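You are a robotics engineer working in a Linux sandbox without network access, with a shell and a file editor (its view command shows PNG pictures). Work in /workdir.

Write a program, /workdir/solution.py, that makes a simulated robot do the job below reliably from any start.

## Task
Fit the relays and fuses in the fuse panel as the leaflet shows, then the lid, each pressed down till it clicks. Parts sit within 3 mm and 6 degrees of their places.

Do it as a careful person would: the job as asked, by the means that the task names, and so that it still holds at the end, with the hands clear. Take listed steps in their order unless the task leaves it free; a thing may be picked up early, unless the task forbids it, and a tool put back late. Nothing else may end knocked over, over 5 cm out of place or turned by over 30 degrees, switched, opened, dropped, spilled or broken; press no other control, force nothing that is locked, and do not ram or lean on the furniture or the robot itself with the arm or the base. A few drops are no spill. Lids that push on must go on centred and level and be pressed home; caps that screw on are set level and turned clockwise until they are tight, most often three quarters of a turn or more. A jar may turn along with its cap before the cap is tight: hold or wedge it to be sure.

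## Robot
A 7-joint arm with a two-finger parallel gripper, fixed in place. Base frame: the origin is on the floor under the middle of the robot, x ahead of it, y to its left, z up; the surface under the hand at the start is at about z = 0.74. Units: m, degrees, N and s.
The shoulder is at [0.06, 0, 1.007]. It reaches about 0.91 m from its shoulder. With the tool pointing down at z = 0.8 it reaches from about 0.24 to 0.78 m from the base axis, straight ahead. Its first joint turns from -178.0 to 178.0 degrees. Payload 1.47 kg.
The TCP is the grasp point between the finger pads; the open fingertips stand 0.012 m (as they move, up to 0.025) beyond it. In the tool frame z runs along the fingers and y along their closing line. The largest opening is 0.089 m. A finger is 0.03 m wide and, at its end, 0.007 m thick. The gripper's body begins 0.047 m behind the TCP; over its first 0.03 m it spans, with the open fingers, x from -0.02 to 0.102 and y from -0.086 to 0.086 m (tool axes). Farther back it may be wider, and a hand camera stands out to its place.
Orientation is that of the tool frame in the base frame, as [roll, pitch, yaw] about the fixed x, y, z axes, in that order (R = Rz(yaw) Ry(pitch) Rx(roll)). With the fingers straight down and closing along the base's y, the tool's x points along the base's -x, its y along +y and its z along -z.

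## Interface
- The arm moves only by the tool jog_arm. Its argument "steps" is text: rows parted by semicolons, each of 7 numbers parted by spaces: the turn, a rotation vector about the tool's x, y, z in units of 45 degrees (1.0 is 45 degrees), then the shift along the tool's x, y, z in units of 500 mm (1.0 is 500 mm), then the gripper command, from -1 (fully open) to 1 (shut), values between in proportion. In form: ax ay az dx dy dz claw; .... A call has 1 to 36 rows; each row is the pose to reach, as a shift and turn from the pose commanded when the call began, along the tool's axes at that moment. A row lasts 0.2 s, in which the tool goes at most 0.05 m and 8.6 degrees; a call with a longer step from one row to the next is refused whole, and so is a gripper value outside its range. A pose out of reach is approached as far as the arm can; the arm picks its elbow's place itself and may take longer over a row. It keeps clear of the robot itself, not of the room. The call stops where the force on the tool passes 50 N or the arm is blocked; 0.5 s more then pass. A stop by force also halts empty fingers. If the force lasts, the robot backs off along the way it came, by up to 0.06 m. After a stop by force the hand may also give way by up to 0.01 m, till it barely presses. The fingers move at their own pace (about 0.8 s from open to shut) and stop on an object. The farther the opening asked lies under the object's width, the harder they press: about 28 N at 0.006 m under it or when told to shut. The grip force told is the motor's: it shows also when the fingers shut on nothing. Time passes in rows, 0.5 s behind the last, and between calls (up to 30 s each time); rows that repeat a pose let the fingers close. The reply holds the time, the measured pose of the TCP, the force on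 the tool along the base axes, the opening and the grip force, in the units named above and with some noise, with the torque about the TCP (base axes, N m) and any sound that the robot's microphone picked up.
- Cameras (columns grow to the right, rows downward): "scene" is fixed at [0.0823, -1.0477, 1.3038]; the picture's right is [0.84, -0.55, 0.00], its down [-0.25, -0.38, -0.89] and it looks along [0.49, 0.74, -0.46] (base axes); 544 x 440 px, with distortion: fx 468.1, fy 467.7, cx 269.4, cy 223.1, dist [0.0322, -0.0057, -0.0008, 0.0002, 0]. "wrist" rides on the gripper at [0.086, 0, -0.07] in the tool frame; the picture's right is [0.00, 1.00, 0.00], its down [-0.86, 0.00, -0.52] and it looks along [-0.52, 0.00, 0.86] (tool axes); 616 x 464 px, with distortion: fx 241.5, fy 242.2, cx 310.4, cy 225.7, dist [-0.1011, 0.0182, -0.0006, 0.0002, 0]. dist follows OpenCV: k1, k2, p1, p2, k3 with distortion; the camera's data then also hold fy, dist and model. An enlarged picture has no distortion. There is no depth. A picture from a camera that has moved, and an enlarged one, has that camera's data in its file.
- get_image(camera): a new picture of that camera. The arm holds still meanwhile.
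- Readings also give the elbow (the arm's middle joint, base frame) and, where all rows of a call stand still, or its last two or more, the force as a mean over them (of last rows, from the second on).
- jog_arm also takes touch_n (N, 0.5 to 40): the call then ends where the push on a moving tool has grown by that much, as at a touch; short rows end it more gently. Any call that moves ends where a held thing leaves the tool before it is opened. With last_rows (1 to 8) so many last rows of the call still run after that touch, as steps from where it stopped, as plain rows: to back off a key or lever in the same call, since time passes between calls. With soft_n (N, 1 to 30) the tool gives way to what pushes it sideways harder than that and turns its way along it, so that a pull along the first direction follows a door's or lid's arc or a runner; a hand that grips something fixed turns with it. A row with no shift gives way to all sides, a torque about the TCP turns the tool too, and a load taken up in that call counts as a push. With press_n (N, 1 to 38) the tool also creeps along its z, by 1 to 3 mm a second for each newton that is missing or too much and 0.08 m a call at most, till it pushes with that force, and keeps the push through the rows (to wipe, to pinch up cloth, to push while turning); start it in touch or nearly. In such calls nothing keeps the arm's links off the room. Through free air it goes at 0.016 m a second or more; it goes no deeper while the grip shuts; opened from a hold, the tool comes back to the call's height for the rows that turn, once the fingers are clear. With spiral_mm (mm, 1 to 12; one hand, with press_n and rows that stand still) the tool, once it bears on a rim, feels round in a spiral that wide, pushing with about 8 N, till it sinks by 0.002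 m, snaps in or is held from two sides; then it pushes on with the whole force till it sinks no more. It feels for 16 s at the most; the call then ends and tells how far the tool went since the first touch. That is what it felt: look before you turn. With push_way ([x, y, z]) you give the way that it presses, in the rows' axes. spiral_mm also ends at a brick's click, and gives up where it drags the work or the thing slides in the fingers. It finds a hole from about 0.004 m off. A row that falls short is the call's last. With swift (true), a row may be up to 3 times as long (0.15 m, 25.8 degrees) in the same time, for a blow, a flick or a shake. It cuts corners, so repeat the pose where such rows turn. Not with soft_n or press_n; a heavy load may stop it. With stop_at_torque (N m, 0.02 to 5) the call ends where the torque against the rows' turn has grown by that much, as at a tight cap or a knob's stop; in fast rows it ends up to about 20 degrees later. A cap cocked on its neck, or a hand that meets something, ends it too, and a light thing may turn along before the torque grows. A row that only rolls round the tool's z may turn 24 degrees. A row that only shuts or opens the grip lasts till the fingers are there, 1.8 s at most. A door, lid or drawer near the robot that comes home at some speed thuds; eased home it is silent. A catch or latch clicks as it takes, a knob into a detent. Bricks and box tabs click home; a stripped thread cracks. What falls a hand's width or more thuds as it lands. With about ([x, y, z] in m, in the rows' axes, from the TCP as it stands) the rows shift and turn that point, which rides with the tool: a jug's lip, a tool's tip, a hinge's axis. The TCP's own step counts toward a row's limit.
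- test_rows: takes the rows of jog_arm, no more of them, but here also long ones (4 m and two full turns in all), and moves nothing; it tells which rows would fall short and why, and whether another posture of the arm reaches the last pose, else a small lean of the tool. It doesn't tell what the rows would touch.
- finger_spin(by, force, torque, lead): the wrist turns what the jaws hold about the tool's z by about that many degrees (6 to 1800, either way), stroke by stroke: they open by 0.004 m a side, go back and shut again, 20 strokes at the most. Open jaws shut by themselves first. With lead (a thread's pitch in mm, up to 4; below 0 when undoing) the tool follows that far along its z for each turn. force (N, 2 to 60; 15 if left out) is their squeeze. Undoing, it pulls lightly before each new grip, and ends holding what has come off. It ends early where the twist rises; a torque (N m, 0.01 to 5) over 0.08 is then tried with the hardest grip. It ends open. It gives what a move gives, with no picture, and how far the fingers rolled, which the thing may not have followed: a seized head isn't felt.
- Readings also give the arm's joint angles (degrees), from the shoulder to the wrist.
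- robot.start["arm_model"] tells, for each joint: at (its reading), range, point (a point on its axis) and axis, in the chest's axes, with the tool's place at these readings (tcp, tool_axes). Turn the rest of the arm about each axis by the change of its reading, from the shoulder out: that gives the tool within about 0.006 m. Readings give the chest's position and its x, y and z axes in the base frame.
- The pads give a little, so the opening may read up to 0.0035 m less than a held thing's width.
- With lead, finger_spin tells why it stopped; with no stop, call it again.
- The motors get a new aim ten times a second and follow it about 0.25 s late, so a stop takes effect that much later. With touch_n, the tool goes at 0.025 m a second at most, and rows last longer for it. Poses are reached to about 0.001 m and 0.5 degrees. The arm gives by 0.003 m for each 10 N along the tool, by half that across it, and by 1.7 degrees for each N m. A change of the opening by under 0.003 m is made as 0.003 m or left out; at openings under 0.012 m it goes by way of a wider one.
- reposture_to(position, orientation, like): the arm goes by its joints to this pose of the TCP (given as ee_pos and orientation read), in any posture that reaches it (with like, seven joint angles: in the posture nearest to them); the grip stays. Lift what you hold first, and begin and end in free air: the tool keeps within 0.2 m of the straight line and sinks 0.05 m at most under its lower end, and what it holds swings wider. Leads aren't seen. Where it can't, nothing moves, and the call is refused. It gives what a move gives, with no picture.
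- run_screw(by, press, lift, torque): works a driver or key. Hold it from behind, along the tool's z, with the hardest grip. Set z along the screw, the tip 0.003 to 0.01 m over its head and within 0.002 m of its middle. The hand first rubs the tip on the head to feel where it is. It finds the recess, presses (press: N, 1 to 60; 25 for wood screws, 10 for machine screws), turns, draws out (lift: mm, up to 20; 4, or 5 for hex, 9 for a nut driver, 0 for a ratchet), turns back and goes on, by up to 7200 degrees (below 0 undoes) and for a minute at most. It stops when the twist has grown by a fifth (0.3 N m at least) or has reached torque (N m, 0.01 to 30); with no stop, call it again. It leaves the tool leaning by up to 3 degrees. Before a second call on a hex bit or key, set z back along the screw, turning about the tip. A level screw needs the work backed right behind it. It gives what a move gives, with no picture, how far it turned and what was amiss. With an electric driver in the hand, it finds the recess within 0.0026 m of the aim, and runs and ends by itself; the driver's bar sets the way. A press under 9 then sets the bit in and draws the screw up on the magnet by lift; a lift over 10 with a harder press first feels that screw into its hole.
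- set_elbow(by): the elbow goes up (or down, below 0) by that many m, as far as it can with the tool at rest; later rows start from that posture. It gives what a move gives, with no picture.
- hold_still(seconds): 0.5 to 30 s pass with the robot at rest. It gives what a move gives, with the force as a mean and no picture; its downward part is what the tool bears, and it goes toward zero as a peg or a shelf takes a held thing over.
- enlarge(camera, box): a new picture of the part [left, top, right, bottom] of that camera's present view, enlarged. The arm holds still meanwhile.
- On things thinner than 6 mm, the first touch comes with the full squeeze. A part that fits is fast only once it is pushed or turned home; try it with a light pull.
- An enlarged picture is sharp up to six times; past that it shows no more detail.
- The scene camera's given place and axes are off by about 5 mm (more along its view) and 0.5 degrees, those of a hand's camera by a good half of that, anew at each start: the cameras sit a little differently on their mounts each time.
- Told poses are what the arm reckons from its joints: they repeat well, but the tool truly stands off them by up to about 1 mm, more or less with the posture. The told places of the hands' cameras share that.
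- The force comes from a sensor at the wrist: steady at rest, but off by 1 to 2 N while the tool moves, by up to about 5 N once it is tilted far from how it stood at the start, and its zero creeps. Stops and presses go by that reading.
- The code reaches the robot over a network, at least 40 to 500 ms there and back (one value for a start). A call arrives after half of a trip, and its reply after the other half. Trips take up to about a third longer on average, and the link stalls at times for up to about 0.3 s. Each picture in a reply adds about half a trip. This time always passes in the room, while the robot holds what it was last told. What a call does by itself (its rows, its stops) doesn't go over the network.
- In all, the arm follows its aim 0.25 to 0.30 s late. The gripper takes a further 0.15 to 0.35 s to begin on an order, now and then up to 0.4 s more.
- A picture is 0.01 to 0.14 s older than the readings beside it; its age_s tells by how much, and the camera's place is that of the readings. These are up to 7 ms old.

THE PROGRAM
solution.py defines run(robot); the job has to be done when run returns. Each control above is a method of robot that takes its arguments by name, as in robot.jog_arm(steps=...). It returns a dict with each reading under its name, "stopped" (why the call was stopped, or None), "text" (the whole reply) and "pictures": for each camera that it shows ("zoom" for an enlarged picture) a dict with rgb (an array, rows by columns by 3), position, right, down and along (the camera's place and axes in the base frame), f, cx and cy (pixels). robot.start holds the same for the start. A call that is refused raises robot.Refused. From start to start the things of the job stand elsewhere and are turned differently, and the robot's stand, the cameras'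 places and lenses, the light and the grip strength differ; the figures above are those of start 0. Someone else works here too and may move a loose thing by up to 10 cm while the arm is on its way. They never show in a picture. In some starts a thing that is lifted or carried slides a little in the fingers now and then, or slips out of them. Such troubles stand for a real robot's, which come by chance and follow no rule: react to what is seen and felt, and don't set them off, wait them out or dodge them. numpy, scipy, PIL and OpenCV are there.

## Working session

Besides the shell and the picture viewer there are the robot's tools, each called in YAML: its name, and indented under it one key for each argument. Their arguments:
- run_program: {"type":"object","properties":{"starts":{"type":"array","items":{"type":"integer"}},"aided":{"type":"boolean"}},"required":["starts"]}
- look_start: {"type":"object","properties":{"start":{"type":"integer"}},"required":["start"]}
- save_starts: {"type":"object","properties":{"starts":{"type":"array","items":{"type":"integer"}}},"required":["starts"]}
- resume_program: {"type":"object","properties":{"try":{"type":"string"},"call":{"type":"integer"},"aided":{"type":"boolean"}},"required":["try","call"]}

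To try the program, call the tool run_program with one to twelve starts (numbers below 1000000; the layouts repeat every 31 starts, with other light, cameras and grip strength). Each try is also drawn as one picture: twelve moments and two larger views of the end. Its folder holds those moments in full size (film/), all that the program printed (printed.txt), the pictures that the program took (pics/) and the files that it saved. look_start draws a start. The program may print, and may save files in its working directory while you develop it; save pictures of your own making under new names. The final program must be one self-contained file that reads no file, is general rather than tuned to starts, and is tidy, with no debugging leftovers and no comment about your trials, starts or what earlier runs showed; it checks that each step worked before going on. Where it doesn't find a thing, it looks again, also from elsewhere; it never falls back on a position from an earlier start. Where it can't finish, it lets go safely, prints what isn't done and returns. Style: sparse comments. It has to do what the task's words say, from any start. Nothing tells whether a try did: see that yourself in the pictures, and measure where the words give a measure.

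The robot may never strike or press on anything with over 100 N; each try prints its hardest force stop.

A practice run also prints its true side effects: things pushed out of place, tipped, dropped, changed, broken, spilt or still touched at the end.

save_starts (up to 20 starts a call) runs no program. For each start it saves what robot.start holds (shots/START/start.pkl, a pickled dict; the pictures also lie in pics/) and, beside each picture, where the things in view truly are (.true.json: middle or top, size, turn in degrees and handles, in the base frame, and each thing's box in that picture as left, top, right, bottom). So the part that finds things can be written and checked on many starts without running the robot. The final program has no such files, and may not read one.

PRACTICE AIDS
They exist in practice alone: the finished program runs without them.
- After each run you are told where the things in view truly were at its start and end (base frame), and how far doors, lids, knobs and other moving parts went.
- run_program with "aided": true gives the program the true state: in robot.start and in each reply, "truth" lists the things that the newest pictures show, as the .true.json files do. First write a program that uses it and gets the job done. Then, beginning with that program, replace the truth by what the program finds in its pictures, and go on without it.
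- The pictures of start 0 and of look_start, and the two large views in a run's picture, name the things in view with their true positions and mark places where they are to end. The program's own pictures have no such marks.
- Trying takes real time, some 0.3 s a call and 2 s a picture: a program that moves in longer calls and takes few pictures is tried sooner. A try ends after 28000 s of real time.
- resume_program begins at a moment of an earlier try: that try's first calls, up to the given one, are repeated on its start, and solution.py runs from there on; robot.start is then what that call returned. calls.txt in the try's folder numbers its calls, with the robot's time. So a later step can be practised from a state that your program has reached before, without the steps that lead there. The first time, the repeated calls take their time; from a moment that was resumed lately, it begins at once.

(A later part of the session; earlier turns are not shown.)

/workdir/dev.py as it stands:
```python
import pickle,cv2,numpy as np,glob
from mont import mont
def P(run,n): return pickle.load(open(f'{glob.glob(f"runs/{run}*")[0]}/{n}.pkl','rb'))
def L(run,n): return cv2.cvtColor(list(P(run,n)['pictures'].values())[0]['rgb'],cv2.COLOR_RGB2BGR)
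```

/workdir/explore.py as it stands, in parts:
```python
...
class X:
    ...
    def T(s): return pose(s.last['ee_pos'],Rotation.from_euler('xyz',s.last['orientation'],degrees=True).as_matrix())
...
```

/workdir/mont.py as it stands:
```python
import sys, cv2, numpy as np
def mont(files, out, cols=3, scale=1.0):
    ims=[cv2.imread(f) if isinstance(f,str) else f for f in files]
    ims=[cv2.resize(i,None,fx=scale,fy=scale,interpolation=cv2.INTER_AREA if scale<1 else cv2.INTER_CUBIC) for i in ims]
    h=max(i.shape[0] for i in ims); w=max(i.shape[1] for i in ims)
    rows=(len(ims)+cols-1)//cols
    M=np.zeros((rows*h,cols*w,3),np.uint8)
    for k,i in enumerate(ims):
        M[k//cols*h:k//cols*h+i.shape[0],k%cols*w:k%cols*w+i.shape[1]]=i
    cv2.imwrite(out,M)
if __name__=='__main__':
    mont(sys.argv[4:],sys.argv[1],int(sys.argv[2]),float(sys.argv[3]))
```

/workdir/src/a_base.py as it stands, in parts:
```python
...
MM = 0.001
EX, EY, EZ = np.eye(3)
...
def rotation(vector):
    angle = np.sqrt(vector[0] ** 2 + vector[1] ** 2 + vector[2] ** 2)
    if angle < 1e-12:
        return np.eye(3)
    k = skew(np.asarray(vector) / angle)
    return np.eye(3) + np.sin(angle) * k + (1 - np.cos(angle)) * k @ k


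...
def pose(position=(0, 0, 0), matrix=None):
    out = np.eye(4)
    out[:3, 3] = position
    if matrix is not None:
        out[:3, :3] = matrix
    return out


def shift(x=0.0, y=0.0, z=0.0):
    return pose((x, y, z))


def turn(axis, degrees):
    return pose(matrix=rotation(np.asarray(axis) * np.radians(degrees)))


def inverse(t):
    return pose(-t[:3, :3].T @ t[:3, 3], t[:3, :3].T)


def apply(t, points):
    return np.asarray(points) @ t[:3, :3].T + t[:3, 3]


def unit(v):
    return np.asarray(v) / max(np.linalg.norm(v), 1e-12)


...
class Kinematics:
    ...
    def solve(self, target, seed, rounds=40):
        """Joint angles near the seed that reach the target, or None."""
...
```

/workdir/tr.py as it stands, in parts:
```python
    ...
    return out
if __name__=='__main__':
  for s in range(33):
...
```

View /workdir/v/a.png

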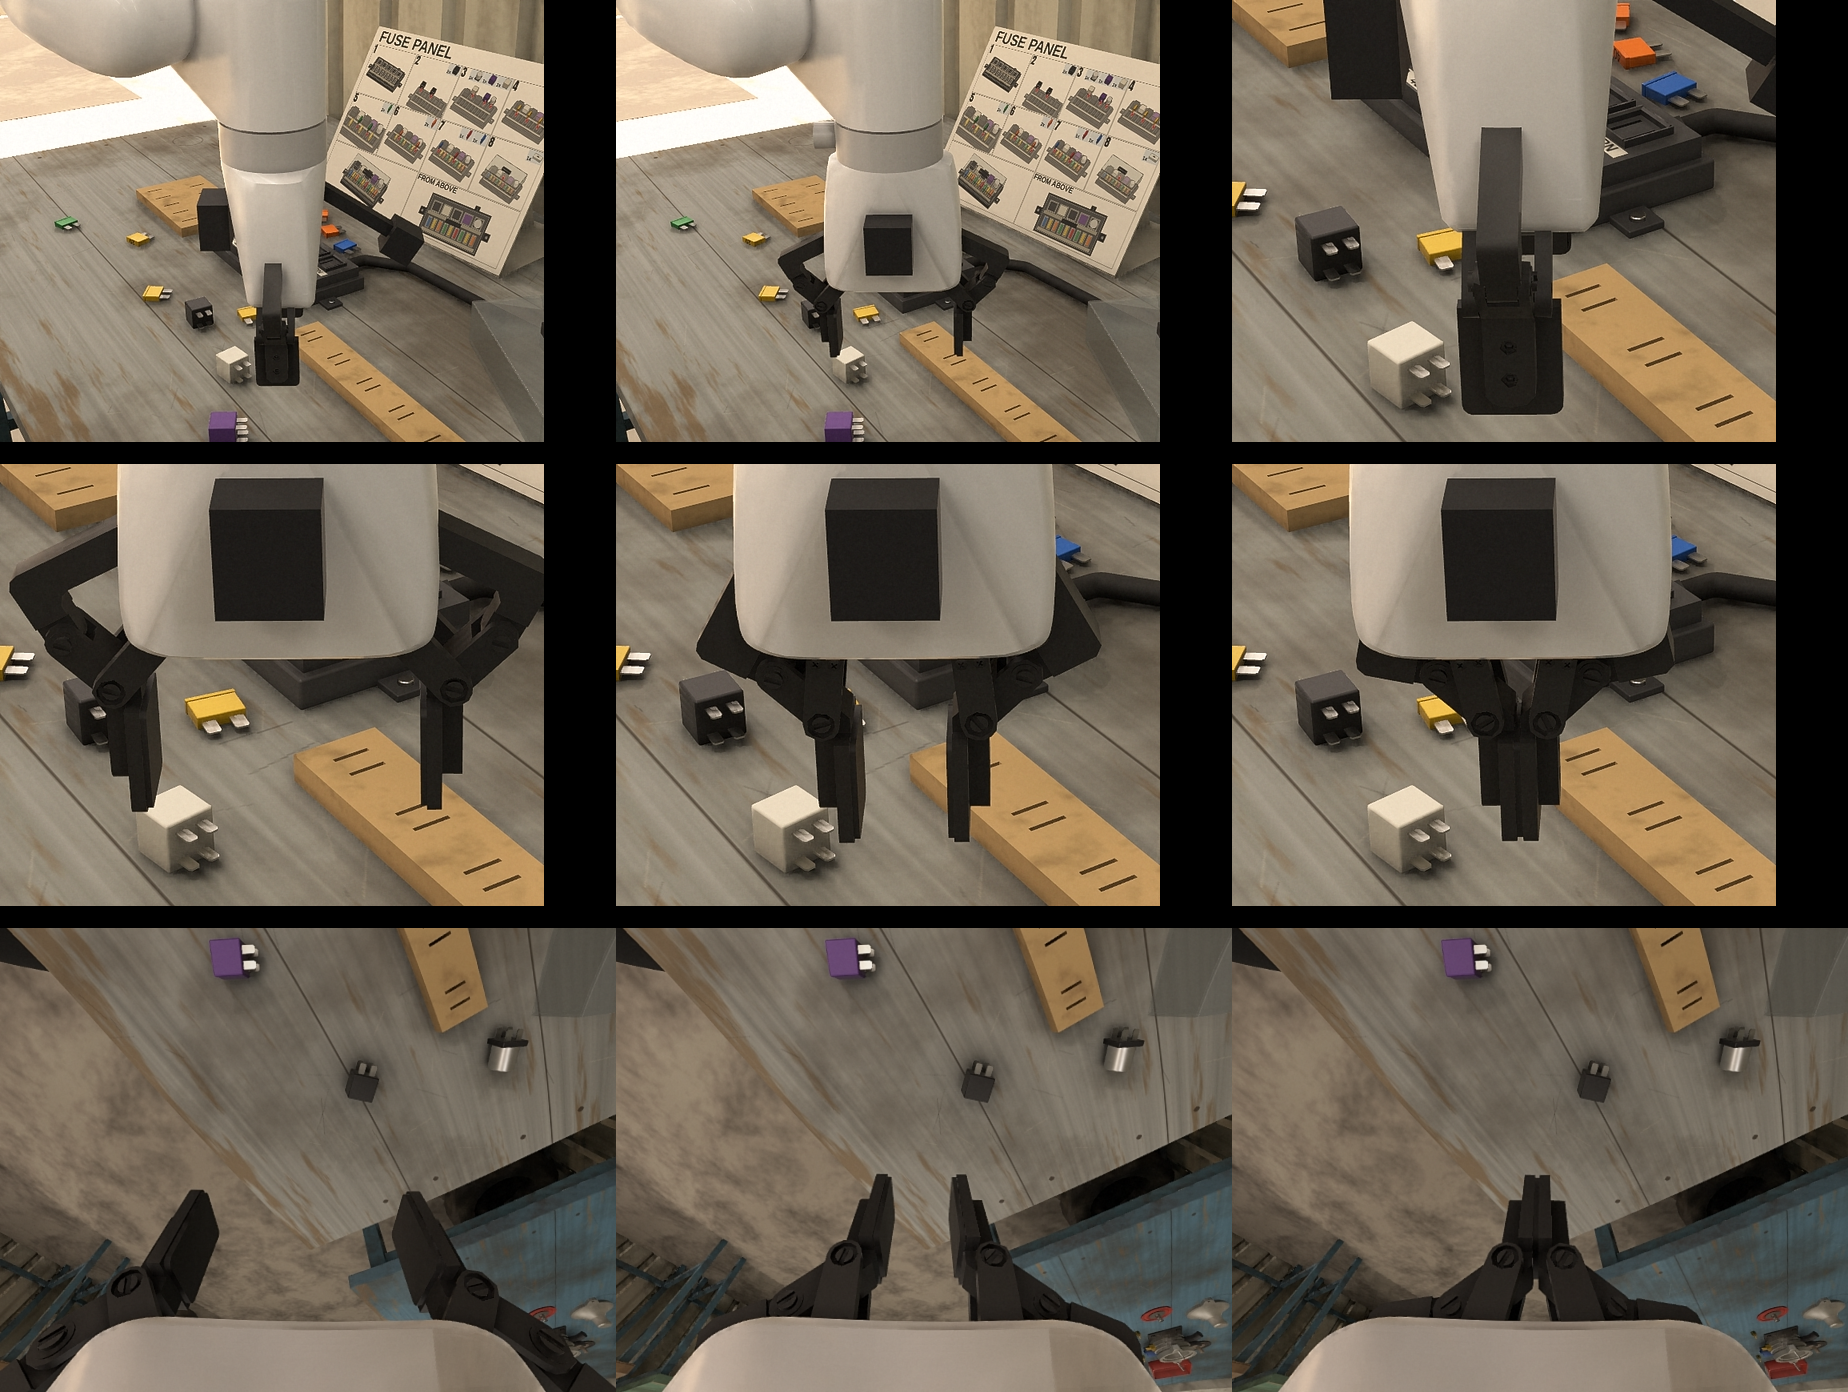

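View /workdir/v/b.png

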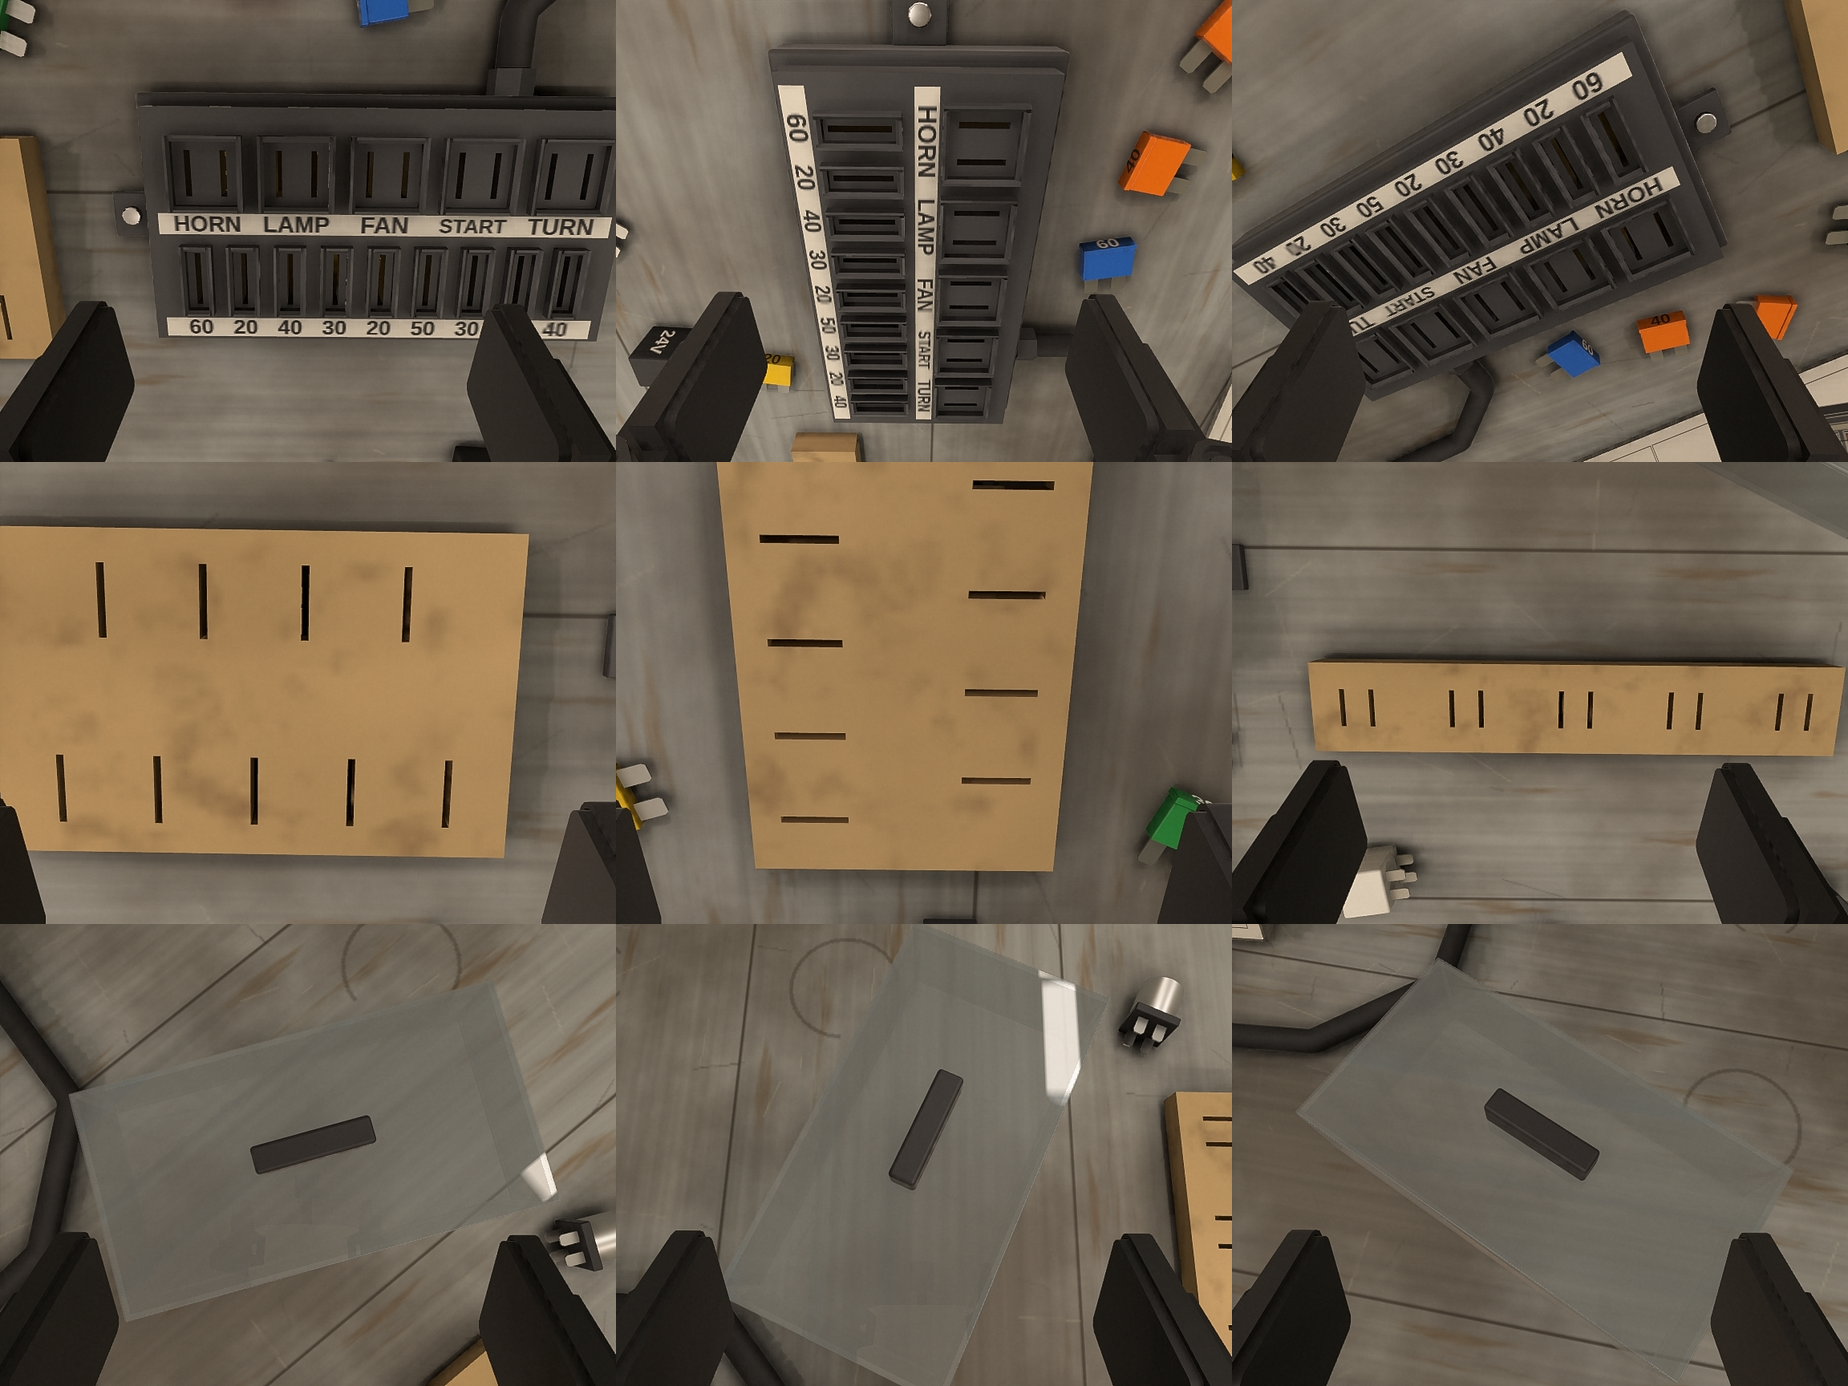

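```bash
cd /workdir; python3 - <<'E'
from dev import *
from scipy.spatial.transform import Rotation as Rot
for n in 'p0 p0a p1 p2 p3 p4 p5 p6 p7 p8 p9 fr0 lid0 w0 w8 handw0 handw3'.split():
    d=P('006',n); w=list(d['pictures'].values())[0]
    R=Rot.from_euler('xyz',d['orientation'],degrees=True).as_matrix()
    print(n,np.round(R.T@(w['position']-d['ee_pos']),4),np.round(R.T@w['along'],3),np.round(R.T@w['right'],3),w['f'],w['cx'],w['cy'],d.get('box'),w['rgb'].shape, list(d.keys()) if n=='p0' else '')
mont([L('006',k) for k in 'fl0 pu0 pu1 pu2 wh0 wh1 wh2 ye1 ye2'.split()],'v/a.png',3,1)
E
```

```text
Traceback (most recent call last):
  File "<stdin>", line 5, in <module>
KeyError: 'orientation'
```

View /workdir/v/a.png

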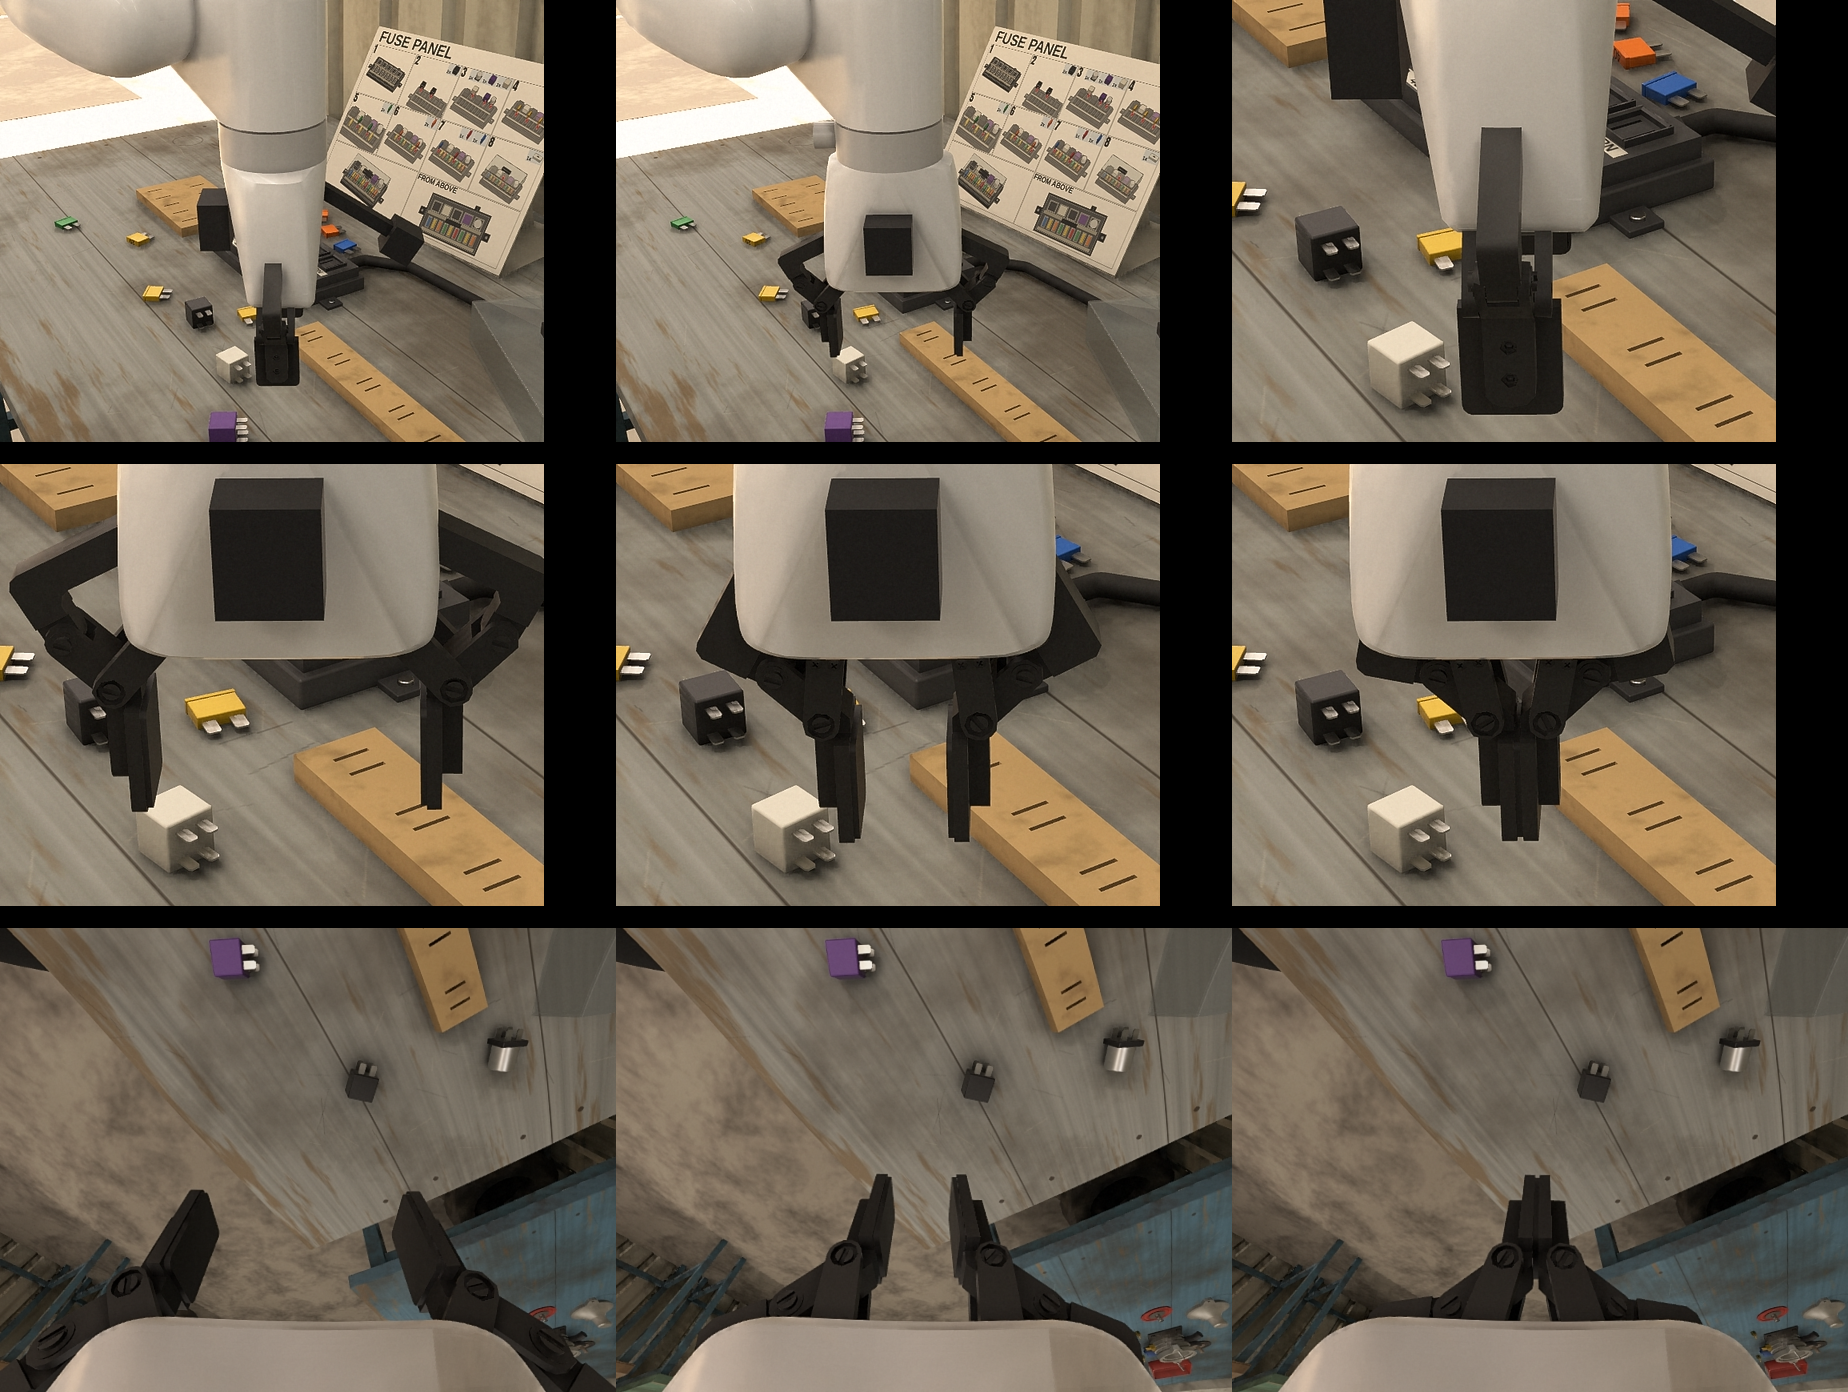

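```bash
cd /workdir; python3 - <<'E'
from dev import *
from scipy.spatial.transform import Rotation as Rot
for n in 'p0 p0a w0 handw0 handw3'.split():
    d=P('006',n); w=list(d['pictures'].values())[0]
    print(n,w['position'],w['along'],w['right'],w['f'],w['cx'],w['cy'],d.get('box'),w['rgb'].shape, list(d.keys()), d['text'][:200])
mont([L('006',k) for k in 'fl0 pu0 pu1 pu2 wh0 wh1 wh2 ye1 ye2'.split()],'v/a.png',3,.8)
E
grep -n "^ t" runs/006_start0/printed.txt | head -3
```

```text
p0 [ 0.6652 -0.065   0.9773] [-0.2788  0.     -0.9604] [-3.4e-03 -1.0e+00  9.0e-04] 453.7 310.1 232.0 [156, 110, 463, 340] (462, 616, 3) ['stopped', 'text', '1.88 times; it has an f, cx and cy of its own', 'truth', 'pictures', 'box'] 1.88 times; it has an f, cx and cy of its own
p0a [ 0.6652 -0.0649  0.9773] [-0.2788  0.     -0.9604] [-3.4e-03 -1.0e+00  9.0e-04] 924.7 574.0 233.3 [167, 167, 321, 283] (462, 616, 3) ['stopped', 'text', '3.83 times; it has an f, cx and cy of its own', 'truth', 'pictures', 'box'] 3.83 times; it has an f, cx and cy of its own
w0 [ 0.6652 -0.065   0.9773] [-0.2788  0.     -0.9604] [-0.0034 -1.      0.001 ] 241.5 310.4 225.7 None (464, 616, 3) ['stopped', 'text', 'taken', 'truth', 'pictures'] taken
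handw0 [ 0.4213 -0.5967  1.0207] [-0.4343  0.2826 -0.8553] [-0.5427 -0.8399 -0.0019] 241.5 310.4 225.7 None (464, 616, 3) ['stopped', 'text', 'taken', 'truth', 'pictures'] taken
handw3 [ 0.3961 -0.4776  1.0208] [-0.2816 -0.4313 -0.8571] [ 0.8383 -0.5451 -0.0011] 241.5 310.4 225.7 None (464, 616, 3) ['stopped', 'text', 'taken', 'truth', 'pictures'] taken
1: t 3.6 [0.6006, -0.0649, 0.8867] [179.9, -15.0, 0.0] F [0.1, -0.1, 0.0] w 0.0887 0.0 stop None []
4: t 7.0 [0.6525, -0.0649, 0.8768] [179.8, 10.0, 0.2] F [-0.1, 0.1, 0.2] w 0.0887 0.1 stop None []
7: t 10.8 [0.605, -0.0474, 0.8662] [-180.0, -0.2, 90.0] F [0.0, 0.2, 0.0] w 0.0887 0.2 stop None []
```

View /workdir/v/a.png

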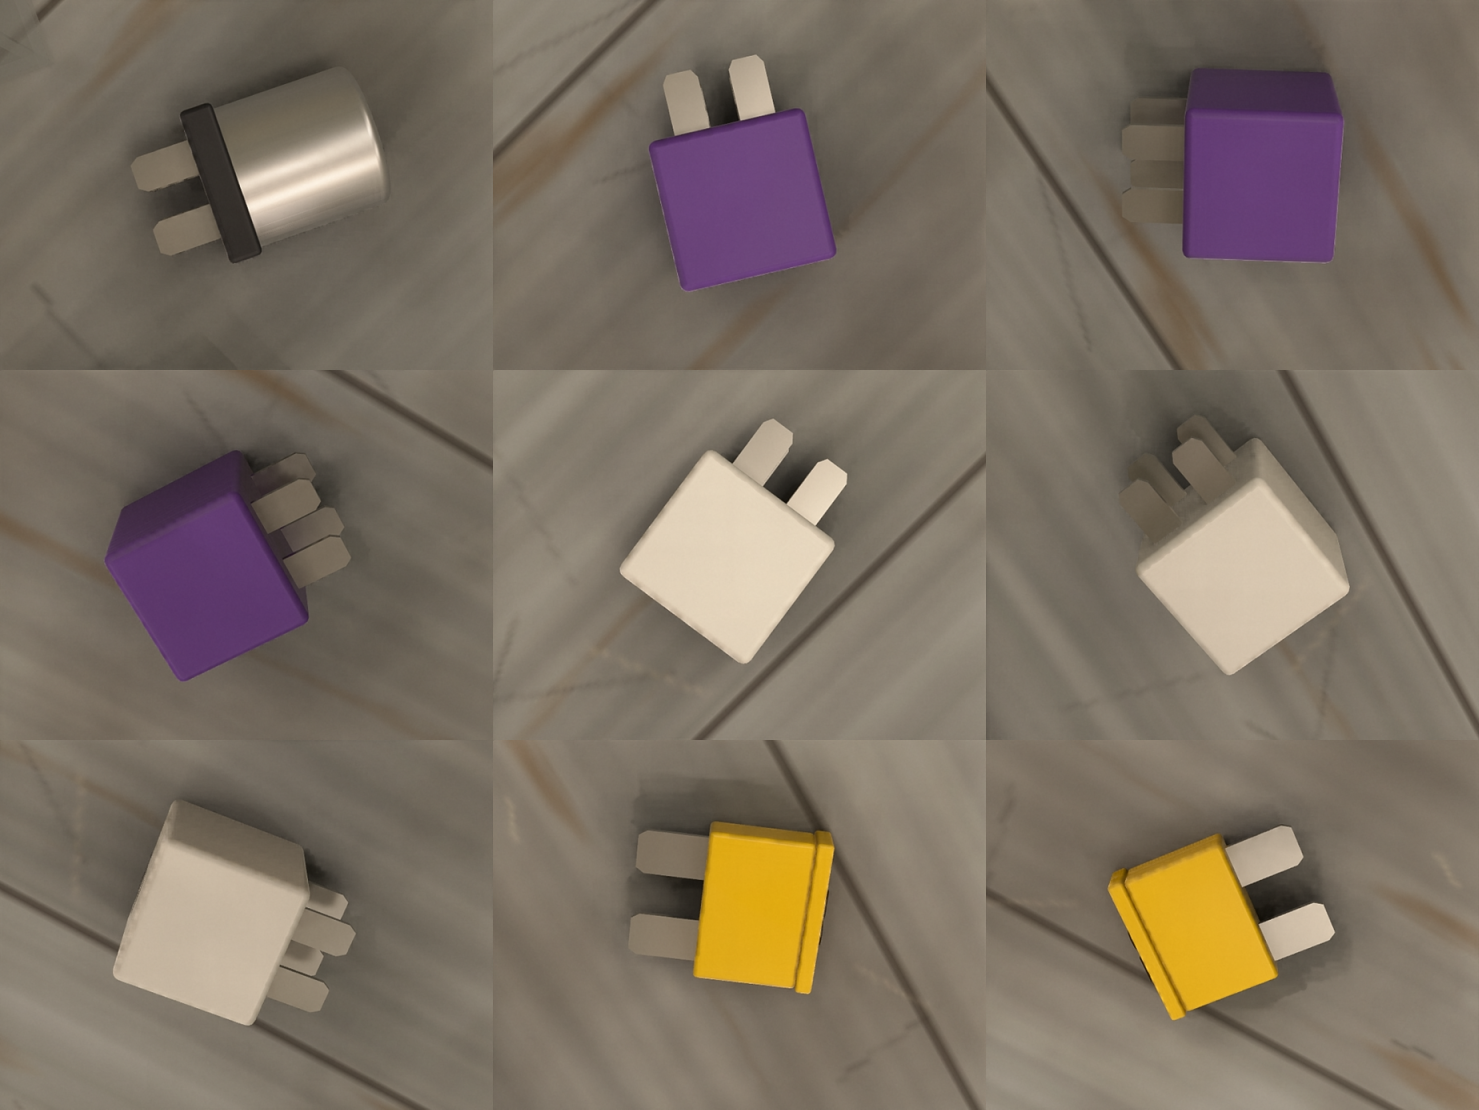

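```bash
cd /workdir; cat > src/b_vision.py <<'E'


# ------------------------------------------------------------------ camera

CAMERA = pose((0.086, 0, -0.07), np.array([[0, 1, 0], [-0.8563, 0, -0.5165], [-0.5165, 0, 0.8563]]).T)


class View:
    """One picture of the wrist camera; `mount` corrects the told camera pose."""

    def __init__(self, picture, mount):
        self.rgb = np.asarray(picture["rgb"], np.float32)
        axes = np.array([picture["right"], picture["down"], picture["along"]]).T
        self.told = pose(picture["position"], Rotation.from_matrix(axes).as_matrix())
        self.mount = mount
        self.focal = np.array([picture["f"], picture.get("fy", picture["f"])])
        self.centre = np.array([picture["cx"], picture["cy"]])
        self.dist = np.array(picture.get("dist", np.zeros(5)), float)
        self.size = np.array(self.rgb.shape[1::-1])
        self.screens = []

    @property
    def camera(self):
        return self.told @ self.mount

    def pixels(self, points):
        """Pixels of points that are given in the camera's frame."""
        xy = points[..., :2] / np.maximum(points[..., 2:], 1e-3)
        if self.dist.any():
            k1, k2, p1, p2, k3 = self.dist
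            x, y = xy[..., 0], xy[..., 1]
            r2 = np.minimum(x * x + y * y, 4.0)
            k = 1 + r2 * (k1 + r2 * (k2 + r2 * k3))
            xy = np.stack([x * k + 2 * p1 * x * y + p2 * (r2 + 2 * x * x),
                           y * k + 2 * p2 * x * y + p1 * (r2 + 2 * y * y)], -1)
        return xy * self.focal + self.centre

    def project(self, points):
        return self.pixels(apply(inverse(self.camera), points))

    def inside(self, pixels, border=0):
        return np.all((pixels >= border) & (pixels <= self.size - 1 - border), -1)

    def on_plane(self, pixels, height):
        """Where the rays through these pixels meet a level plane."""
        matrix = np.array([[self.focal[0], 0, self.centre[0]], [0, self.focal[1], self.centre[1]], [0, 0, 1]])
        xy = cv2.undistortPoints(np.array(pixels, float).reshape(-1, 1, 2), matrix, self.dist)[:, 0]
        camera = self.camera
        rays = np.c_[xy, np.ones(len(xy))] @ camera[:3, :3].T
        return camera[:3, 3] + rays * (height - camera[2, 3]) / np.minimum(rays[:, 2:], -1e-3)

    def colours(self, pixels, image=None):
        image = self.rgb if image is None else image
        grid = pixels.astype(np.float32).reshape(len(pixels), -1, 2)
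        out = cv2.remap(image, grid, None, cv2.INTER_LINEAR, borderMode=cv2.BORDER_REPLICATE)
        return out.reshape(pixels.shape[:-1] + image.shape[2:])

    def hidden(self, points):
        """Which of these points lie behind the hand or another known thing."""
        out = np.zeros(len(points), bool)
        for place, solid in self.screens:
            back = inverse(place)
            out |= solid.blocks(apply(back, self.camera[:3, 3]), apply(back, points))
        return out


# ------------------------------------------------------------------ shapes

BRIGHT, DARK, EITHER = np.ones(3), -np.ones(3), np.zeros(3)


def spaced(half, step):
    count = max(int(round(2 * half / step)), 1)
    return (np.arange(count) + 0.5) * 2 * half / count - half


class Block:
    """A box with rounded edges, given by its ranges in mm."""

    def __init__(self, x, y, z, tint=EITHER, radius=0.0, trim=0.0, step=1.5, weight=1.0):
        low, high = np.array([x, y, z], float).T * MM
        self.middle, self.half = (low + high) / 2, (high - low) / 2
        self.tint, self.radius, self.weight = tint, radius * MM, weight
        core = self.half - self.radius
        rows = []
        for i, j, k in ((0, 1, 2), (1, 2, 0), (2, 0, 1)):
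            if core[i] - trim * MM < 0.6 * MM:
                continue
            for along in spaced(core[i] - trim * MM, step * MM):
                for sj, sk in itertools.product((-1, 1), repeat=2):
                    t, a, b = np.eye(3)[i], sj * np.eye(3)[j], sk * np.eye(3)[k]
                    rows.append([self.middle + along * t + core[j] * a + core[k] * b, t, a, b])
        self.rim = np.array(rows).reshape(-1, 4, 3).transpose(1, 0, 2)

    def outline(self, eye):
        points, tangents, a, b = self.rim
        normals = np.cross(tangents, points - eye)
        normals /= np.linalg.norm(normals, axis=1, keepdims=True) + 1e-12
        na, nb = (normals * a).sum(1), (normals * b).sum(1)
        keep = na * nb >= 0
        normals *= np.sign(na + nb)[:, None]
        return (points + self.radius * normals)[keep], tangents[keep], normals[keep]

    def blocks(self, eye, points):
        rays = points - eye
        rays[np.abs(rays) < 1e-9] = 1e-9
        half = np.maximum(self.half - 0.3 * self.radius, 1e-5)
        t1, t2 = (self.middle - half - eye) / rays, (self.middle + half - eye) / rays
        near, far = np.minimum(t1, t2).max(1), np.maximum(t1, t2).min(1)
        return (near < far) & (near < 1 - 1e-3) & (far > 0)


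class Can(Block):
    """An upright cylinder with a rounded top."""

    def __init__(self, radius, z, rounding):
        super().__init__((-radius, radius), (-radius, radius), z, radius=rounding)
        self.girth = radius * MM

    def outline(self, eye):
        bearing = np.arctan2(eye[1], eye[0])
        spread = np.arccos(min(self.girth / (np.hypot(eye[0], eye[1]) + 1e-9), 1))
        heights = self.middle[2] + spaced(self.half[2] - self.radius, 1.5 * MM)
        sides = np.repeat([bearing - spread, bearing + spread], len(heights))
        out = np.c_[np.cos(sides), np.sin(sides), 0 * sides]
        wall = self.girth * out + np.outer(np.tile(heights, 2), EZ)
        ring = np.arange(48) * np.pi / 24
        radial = np.c_[np.cos(ring), np.sin(ring), 0 * ring]
        tangents = np.cross(EZ, radial)
        rim = (self.girth - self.radius) * radial + (self.middle[2] + self.half[2] - self.radius) * EZ
        normals = np.cross(tangents, rim - eye)
        normals /= np.linalg.norm(normals, axis=1, keepdims=True)
        na, nb = (normals * radial).sum(1), normals[:, 2].copy()
        keep = na * nb >= 0
        normals *= np.sign(na + nb)[:, None]
        return (np.r_[wall, (rim + self.radius * normals)[keep]],
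                np.r_[np.tile(EZ, (len(wall), 1)), tangents[keep]], np.r_[out, normals[keep]])

    def blocks(self, eye, points):
        rays = points - eye
        rays[np.abs(rays) < 1e-9] = 1e-9
        a, b = (rays[:, :2] ** 2).sum(1), rays[:, :2] @ eye[:2]
        root = np.sqrt(np.maximum(b * b - a * (eye[:2] @ eye[:2] - self.girth ** 2), 0))
        z1, z2 = [(self.middle[2] + s * self.half[2] - eye[2]) / rays[:, 2] for s in (-1, 1)]
        near = np.maximum((-b - root) / a, np.minimum(z1, z2))
        far = np.minimum((-b + root) / a, np.maximum(z1, z2))
        return (near < far) & (near < 1 - 1e-3) & (far > 0)


class Patch:
    """A level rectangle that is brighter or darker than what surrounds it."""

    def __init__(self, x, y, z, tint, step=2.0, weight=1.0):
        low, high = np.array([x, y, (z, z)], float).T * MM
        middle, half = (low + high) / 2, (high - low) / 2
        self.tint, self.weight = tint, weight
        rows = []
        for i, sign in itertools.product((0, 1), (-1, 1)):
            t, out = np.eye(3)[i], sign * np.eye(3)[1 - i]
            for along in spaced(half[i] - 0.6 * MM, min(step * MM, half[i] / 3 + 0.4 * MM)):
                rows.append([middle + along * t + half[1 - i] * out, t, out])
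        self.rim = np.array(rows).transpose(1, 0, 2)

    def outline(self, eye):
        return self.rim

    def blocks(self, eye, points):
        return np.zeros(len(points), bool)


class Outline:
    """The visible outline of a shape at a pose, as samples in one view."""

    def __init__(self, view, shape, place, screened=True):
        local = inverse(view.camera) @ place
        eye = inverse(local)[:3, 3]
        pieces = [solid.outline(eye) for solid in shape]
        points, tangents, normals = (np.concatenate(v) for v in zip(*pieces))
        owner = np.repeat(np.arange(len(shape)), [len(p[0]) for p in pieces])
        keep = np.ones(len(points), bool)
        for i, solid in enumerate(shape):
            keep &= (owner == i) | ~solid.blocks(eye, points + 0.2 * MM * normals)
        if screened:
            keep &= ~view.hidden(apply(place, points))
        pixels = view.pixels(apply(local, points))
        along = view.pixels(apply(local, points + MM * tangents)) - pixels
        outward = view.pixels(apply(local, points + MM * normals)) - pixels
        length = np.linalg.norm(along, axis=1)
        keep &= view.inside(pixels, 3) & (length > 0.25 * length.max())
        across = np.c_[along[:, 1], -along[:, 0]] / (length[:, None] + 1e-9)
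        across *= np.where((across * outward).sum(1) < 0, -1, 1)[:, None]
        self.points, self.pixels, self.across, self.owner = points[keep], pixels[keep], across[keep], owner[keep]
        self.tints = np.array([solid.tint for solid in shape])[self.owner]
        self.weights = np.array([solid.weight for solid in shape])[self.owner]
        self.scale = view.focal[0] * MM / np.linalg.norm(eye - points.mean(0))

    def find_edges(self, view, reach):
        """Offset in pixels from each sample to the edge near it, and that edge's strength."""
        span = int(np.ceil(reach)) + 4
        steps = np.arange(-span, span + 1.0)
        side = np.c_[-self.across[:, 1], self.across[:, 0]] * np.clip(0.35 * self.scale, 0.5, 2.0)
        line = self.pixels[:, None] + steps[:, None] * self.across[:, None]
        profile = sum(view.colours(line + k * side[:, None]) for k in (-2, -1, 0, 1, 2)) / 5
        slope = (profile[:, :-4] + 2 * profile[:, 1:-3] - 2 * profile[:, 3:-1] - profile[:, 4:]) / 6
        power = np.linalg.norm(slope, axis=2)
        signed = (slope * self.tints[:, None]).sum(2) / (np.linalg.norm(self.tints, axis=1)[:, None] + 1e-9)
        gate = np.where(self.tints.any(1)[:, None], np.clip(2.5 * signed / (power + 1e-6), 0, 1), 1)
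        left, mid, right = power[:, :-2], power[:, 1:-1], power[:, 2:]
        steps = steps[3:-3]
        strength = (mid * gate[:, 1:-1]) * ((mid >= left) & (mid >= right))
        best = (strength / (strength + 12) * np.exp(-0.5 * (steps / reach) ** 2)).argmax(1)
        at = np.arange(len(best)), best
        bend = np.minimum(left[at] - 2 * mid[at] + right[at], -1e-6)
        return steps[best] + np.clip(0.5 * (left[at] - right[at]) / bend, -0.5, 0.5), strength[at]


class Fit:
    """Fits parameters so that outlines lie on picture edges.

    `scene(x)` lists (view, shape, pose) for the parameters x, which start at zero;
    `spread` is how far each of them is believed to stray.
    """

    def __init__(self, scene, spread, reaches=(2.5, 1.5, 1.0, 0.6, 0.4), faint=4.0):
        spread = np.array(spread, float)
        self.x = np.zeros(len(spread))
        self.support, self.seen, self.error, self.shares = 0.0, 0, spread, {}
        for reach in reaches:
            marks = []
            for view, shape, place in scene(self.x):
                line = Outline(view, shape, place)
                if len(line.points) < 3:
                    marks.append(None)
                    continue
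                offset, strength = line.find_edges(view, max(reach * line.scale, 1.5))
                marks.append((line, line.pixels + offset[:, None] * line.across, strength))
            if not any(marks):
                return

            def misses(x):
                return np.concatenate([
                    ((view.project(apply(place, m[0].points)) - m[1]) * m[0].across).sum(1) / m[0].scale
                    for (view, _, place), m in zip(scene(x), marks) if m])

            found = [m for m in marks if m]
            strength = np.concatenate([m[2] for m in found])
            weights = np.concatenate([m[0].weights for m in found])
            pixel = np.concatenate([np.full(len(m[2]), 1 / m[0].scale) for m in found])
            trust = strength ** 2 / (strength ** 2 + faint ** 2)
            miss = misses(self.x)
            jac = np.array([(misses(self.x + 1e-3 * s * e) - miss) / 1e-3
                            for s, e in zip(spread, np.eye(len(spread)))]).T
            noise = 0.25 + 0.5 * pixel
            step = np.zeros(len(spread))
            for _ in range(4):
                soft = np.maximum(0.4 * reach, 0.5 * pixel)
                w = weights * trust / (1 + ((miss + jac @ step) / soft) ** 2) / noise ** 2
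                normal = (jac.T * w) @ jac + np.eye(len(spread))
                step = -np.linalg.solve(normal, jac.T @ (w * miss) + self.x / spread)
            self.x = self.x + step * spread
        self.misses = miss + jac @ step
        hits = trust * (np.abs(self.misses) < 0.25 + 0.6 * pixel)
        owner = np.concatenate([m[0].owner for m in found])
        self.shares = {i: (hits[owner == i].sum(), (owner == i).sum()) for i in np.unique(owner)}
        self.support, self.seen = (weights * hits).sum() / weights.sum(), len(hits)
        self.error = np.sqrt(np.diag(np.linalg.inv(normal))) * spread


def twist(x):
    return pose(x[:3], rotation(x[3:6]))


def slide(x):
    """A small move on a level surface: x, y, turn, z."""
    return pose((x[0], x[1], x[3]), rotation(x[2] * EZ))
E
cat >> dev.py <<'E'
import glob as _g
for _f in sorted(_g.glob('/workdir/src/[a-y]_*.py')): exec(compile(open(_f).read(),_f,'exec'))
def V(run,n,mount=None): return View(list(P(run,n)['pictures'].values())[0],np.eye(4) if mount is None else mount)
def draw(view,items,sc=1,img=None):
    im=cv2.cvtColor(view.rgb.astype(np.uint8),cv2.COLOR_RGB2BGR) if img is None else img
    if sc!=1: im=cv2.resize(im,None,fx=sc,fy=sc,interpolation=cv2.INTER_CUBIC)
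    for shape,T in items:
        o=Outline(view,shape,T)
        for p in o.pixels: cv2.circle(im,tuple(np.round(((p+.5)*sc-.5)*16).astype(int)),14,(255,0,255),-1,cv2.LINE_AA,4)
    return im
def rect(view,T,xr,yr,z,res=0.2):
    xs=np.arange(xr[1],xr[0],-res); ys=np.arange(yr[1],yr[0],-res)
    G=np.stack(np.broadcast_arrays(xs[:,None],ys[None,:],z),-1)*MM
    return view.colours(view.project(apply(T,G)))
def tri(obs):
    A=[];b=[]
    for v,px in obs:
        c=v.camera[:3,3]; d=unit(v.on_plane([px],0.5)[0]-c); M=np.eye(3)-np.outer(d,d); A.append(M); b.append(M@c)
    return np.linalg.lstsq(np.vstack(A),np.concatenate(b),rcond=None)[0]
E
python3 - <<'E'
from dev import *
np.set_printoptions(precision=4,suppress=True)
p0,p2,p8=V('006','p0'),V('006','p2'),V('006','p8')
print(tri([(p0,(167,318)),(p2,(805-616,85)),(p8,(1632-1232,73))]))
print(tri([(p0,(168,335)),(p2,(778-616,85)),(p8,(1619-1232,52))]))
print(tri([(p0,(158,213)),(p2,(940-616,87)),(p8,(1681-1232,187))]))
print(tri([(p0,(159,234)),(p2,(914-616,87)),(p8,(1671-1232,166))]))
print(tri([(p0,(590,339)),(p2,(835-616,418))]))
print(tri([(p0,(611,216)),(p2,(930-616,419))]))
E
```

```text
[0.5577 0.0056 0.7684]
[0.5478 0.0054 0.769 ]
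[0.6126 0.0045 0.7702]
[0.6019 0.0047 0.7693]
[ 0.5435 -0.2118  0.7654]
[ 0.6091 -0.2107  0.7664]
```

```bash
cd /workdir; cat > m1.py <<'E'
from dev import *
np.set_printoptions(precision=4,suppress=True,linewidth=200)
names='p0 p0a p0b p1 p2 p2a p2b p3 p4 p4a p4b p5 p6 p7 p8 p8a p8b p9'.split()
views=[V('006',n) for n in names]
for v in views: v.f0=v.focal.copy(); v.c0=v.centre.copy()
S=[Patch((-5,5),(-107,107),0,BRIGHT)]
T0=pose((0.578,-0.103,0.768))@turn(EZ,-1)
def sc(a,b): return np.diag([1+a,1+b,1,1.])
def scene(x):
    out=[]
    T=T0@slide(x[6:10])
    for v in views:
        v.mount=twist(x[:6]); v.focal=v.f0*(1+x[14]); v.centre=v.c0+x[15:17]
        v.screens=[(v.told@inverse(CAMERA),Block((-17,17),(s*42,s*60)[::s],(-40,15))) for s in (1,-1)]
        out+=[(v,S,T@shift(-.027-x[10])@sc(x[11],x[12])),(v,S,T@shift(.027+x[10])@sc(x[13],x[12]))]
    return out
for fs in (1e-6,0.02):
    f=Fit(scene,[.004]*3+[.01]*3+[.005,.005,.03,.005,.002,.1,.02,.1,fs,1,1],reaches=(4,3,2,1.5,1,.6,.4,.4,.3))
    x=f.x; print(x,'\n',f.error,f.support,f.seen,np.median(abs(f.misses)))
    print('sep',54+2000*x[10],'w',10*(1+x[11]),10*(1+x[13]),'len',214*(1+x[12]),(T0@slide(x[6:10]))[:3,3])
    if fs<1e-3: pickle.dump((twist(x[:6]),T0@slide(x[6:10]),x[15:17]),open('cal0.pkl','wb'))
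    sc_=scene(x)
for v,n in zip(views,names):
    g=Fit(lambda y:[(a,b,shift(*y)@c) for a,b,c in sc_ if a is v],[.002]*3,reaches=(1,.5,.4))
    print(n,g.x*1000,round(g.support,2),np.median(abs(g.misses)).round(3))
E
time python3 m1.py
```

```text
[ 0.0027  0.0027 -0.0032 -0.0037 -0.0014 -0.0078  0.0019  0.0014  0.0116  0.0083 -0.0003  0.0185 -0.0124  0.0173 -0.     -0.2519 -0.1613] 
 [0.0001 0.0001 0.0004 0.0004 0.0004 0.0011 0.0001 0.0001 0.0011 0.0001 0.0001 0.0028 0.0021 0.0028 0.     0.0844 0.093 ] 0.9692556114253892 5467 0.08072905856918204
sep 53.39772190408714 w 10.184744155715288 10.173451938900701 len 211.35699107066452 [ 0.5799 -0.1016  0.7763]
[ 0.0027  0.0028 -0.0031 -0.0034 -0.0014 -0.0075  0.0018  0.0013  0.0113  0.0084 -0.0002  0.0205 -0.0102  0.0194 -0.0026 -0.246  -0.189 ] 
 [0.0001 0.0001 0.0004 0.0004 0.0004 0.0011 0.0001 0.0001 0.0012 0.0001 0.0001 0.0032 0.0026 0.0032 0.0018 0.0842 0.0947] 0.9694244406236663 5464 0.08019593349466128
sep 53.50511424819196 w 10.20519572760252 10.19376897278893 len 211.81824961516318 [ 0.5798 -0.1017  0.7764]
p0 [ 0.0461 -0.2736  0.0765] 1.0 0.041
p0a [-0.063  -0.2758  0.1191] 1.0 0.025
p0b [-0.0458  0.0003 -0.0562] 1.0 0.029
p1 [0.3414 0.4548 0.4919] 0.65 0.113
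p2 [0.0263 0.1128 0.1145] 1.0 0.044
p2a [0.1125 0.0504 0.2709] 1.0 0.024
p2b [ 0.0526 -0.0003  0.0703] 1.0 0.023
p3 [0.2132 0.0431 0.2163] 1.0 0.059
p4 [ 0.1119 -0.2757  0.2179] 1.0 0.023
p4a [ 0.1102 -0.3513  0.2814] 1.0 0.021
p4b [ 0.0483 -0.0003  0.1597] 1.0 0.024
p5 [-0.1665 -0.3308  0.1332] 1.0 0.03
p6 [-0.4696 -0.1565 -0.5357] 1.0 0.091
p7 [-0.0901  0.1233 -0.423 ] 1.0 0.022
p8 [-0.0595  0.1146 -0.2132] 1.0 0.062
p8a [ 0.1587  0.1456 -0.446 ] 1.0 0.022
p8b [-0.0013  0.     -0.2901] 1.0 0.03
p9 [ 0.153   0.1833 -0.2019] 1.0 0.019
real	0m37.068s
user	0m38.965s
sys	0m0.124s
```

```bash
cd /workdir; cat > m2.py <<'E'
from dev import *
M,T,c=pickle.load(open('cal0.pkl','rb'))
S=[Patch((-31.75,-21.75),(-106,106),0,BRIGHT),Patch((21.75,31.75),(-106,106),0,BRIGHT)]
def own(n):
    v=V('006',n,M); v.centre=v.centre+c
    v.screens=[(v.told@inverse(CAMERA),Block((-17,17),(s*42,s*60)[::s],(-40,15))) for s in (1,-1)]
    g=Fit(lambda y:[(v,S,shift(*y)@T)],[.001]*3,reaches=(1,.5,.4)); return v,shift(*g.x)@T
def grid(im,xr,yr,res):
    im=np.clip(im*2.2,0,255).astype(np.uint8)[...,::-1].copy()
    for x in range(-200,200,10):
        r=int(round((xr[1]-x)/res)); cv2.line(im,(0,r),(12,r),(0,255,0)); cv2.putText(im,str(x),(14,r+4),0,.4,(0,255,0))
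    for y in range(-200,200,10):
        r=int(round((yr[1]-y)/res)); cv2.line(im,(r,0),(r,12),(0,255,0)); cv2.putText(im,str(y),(r-8,24),0,.4,(0,255,0))
    return im
if __name__=='__main__':
    ims=[]
    for n in ('p0a','p2a','p8a'):
        v,t=own(n); xr,yr=(-50,90),(20,145)
        ims.append(grid(rect(v,t,xr,yr,0),xr,yr,.2))
    mont(ims,'v/a.png',3)
E
time python3 m2.py
```

```text
real	0m0.527s
user	0m0.646s
sys	0m0.089s
```

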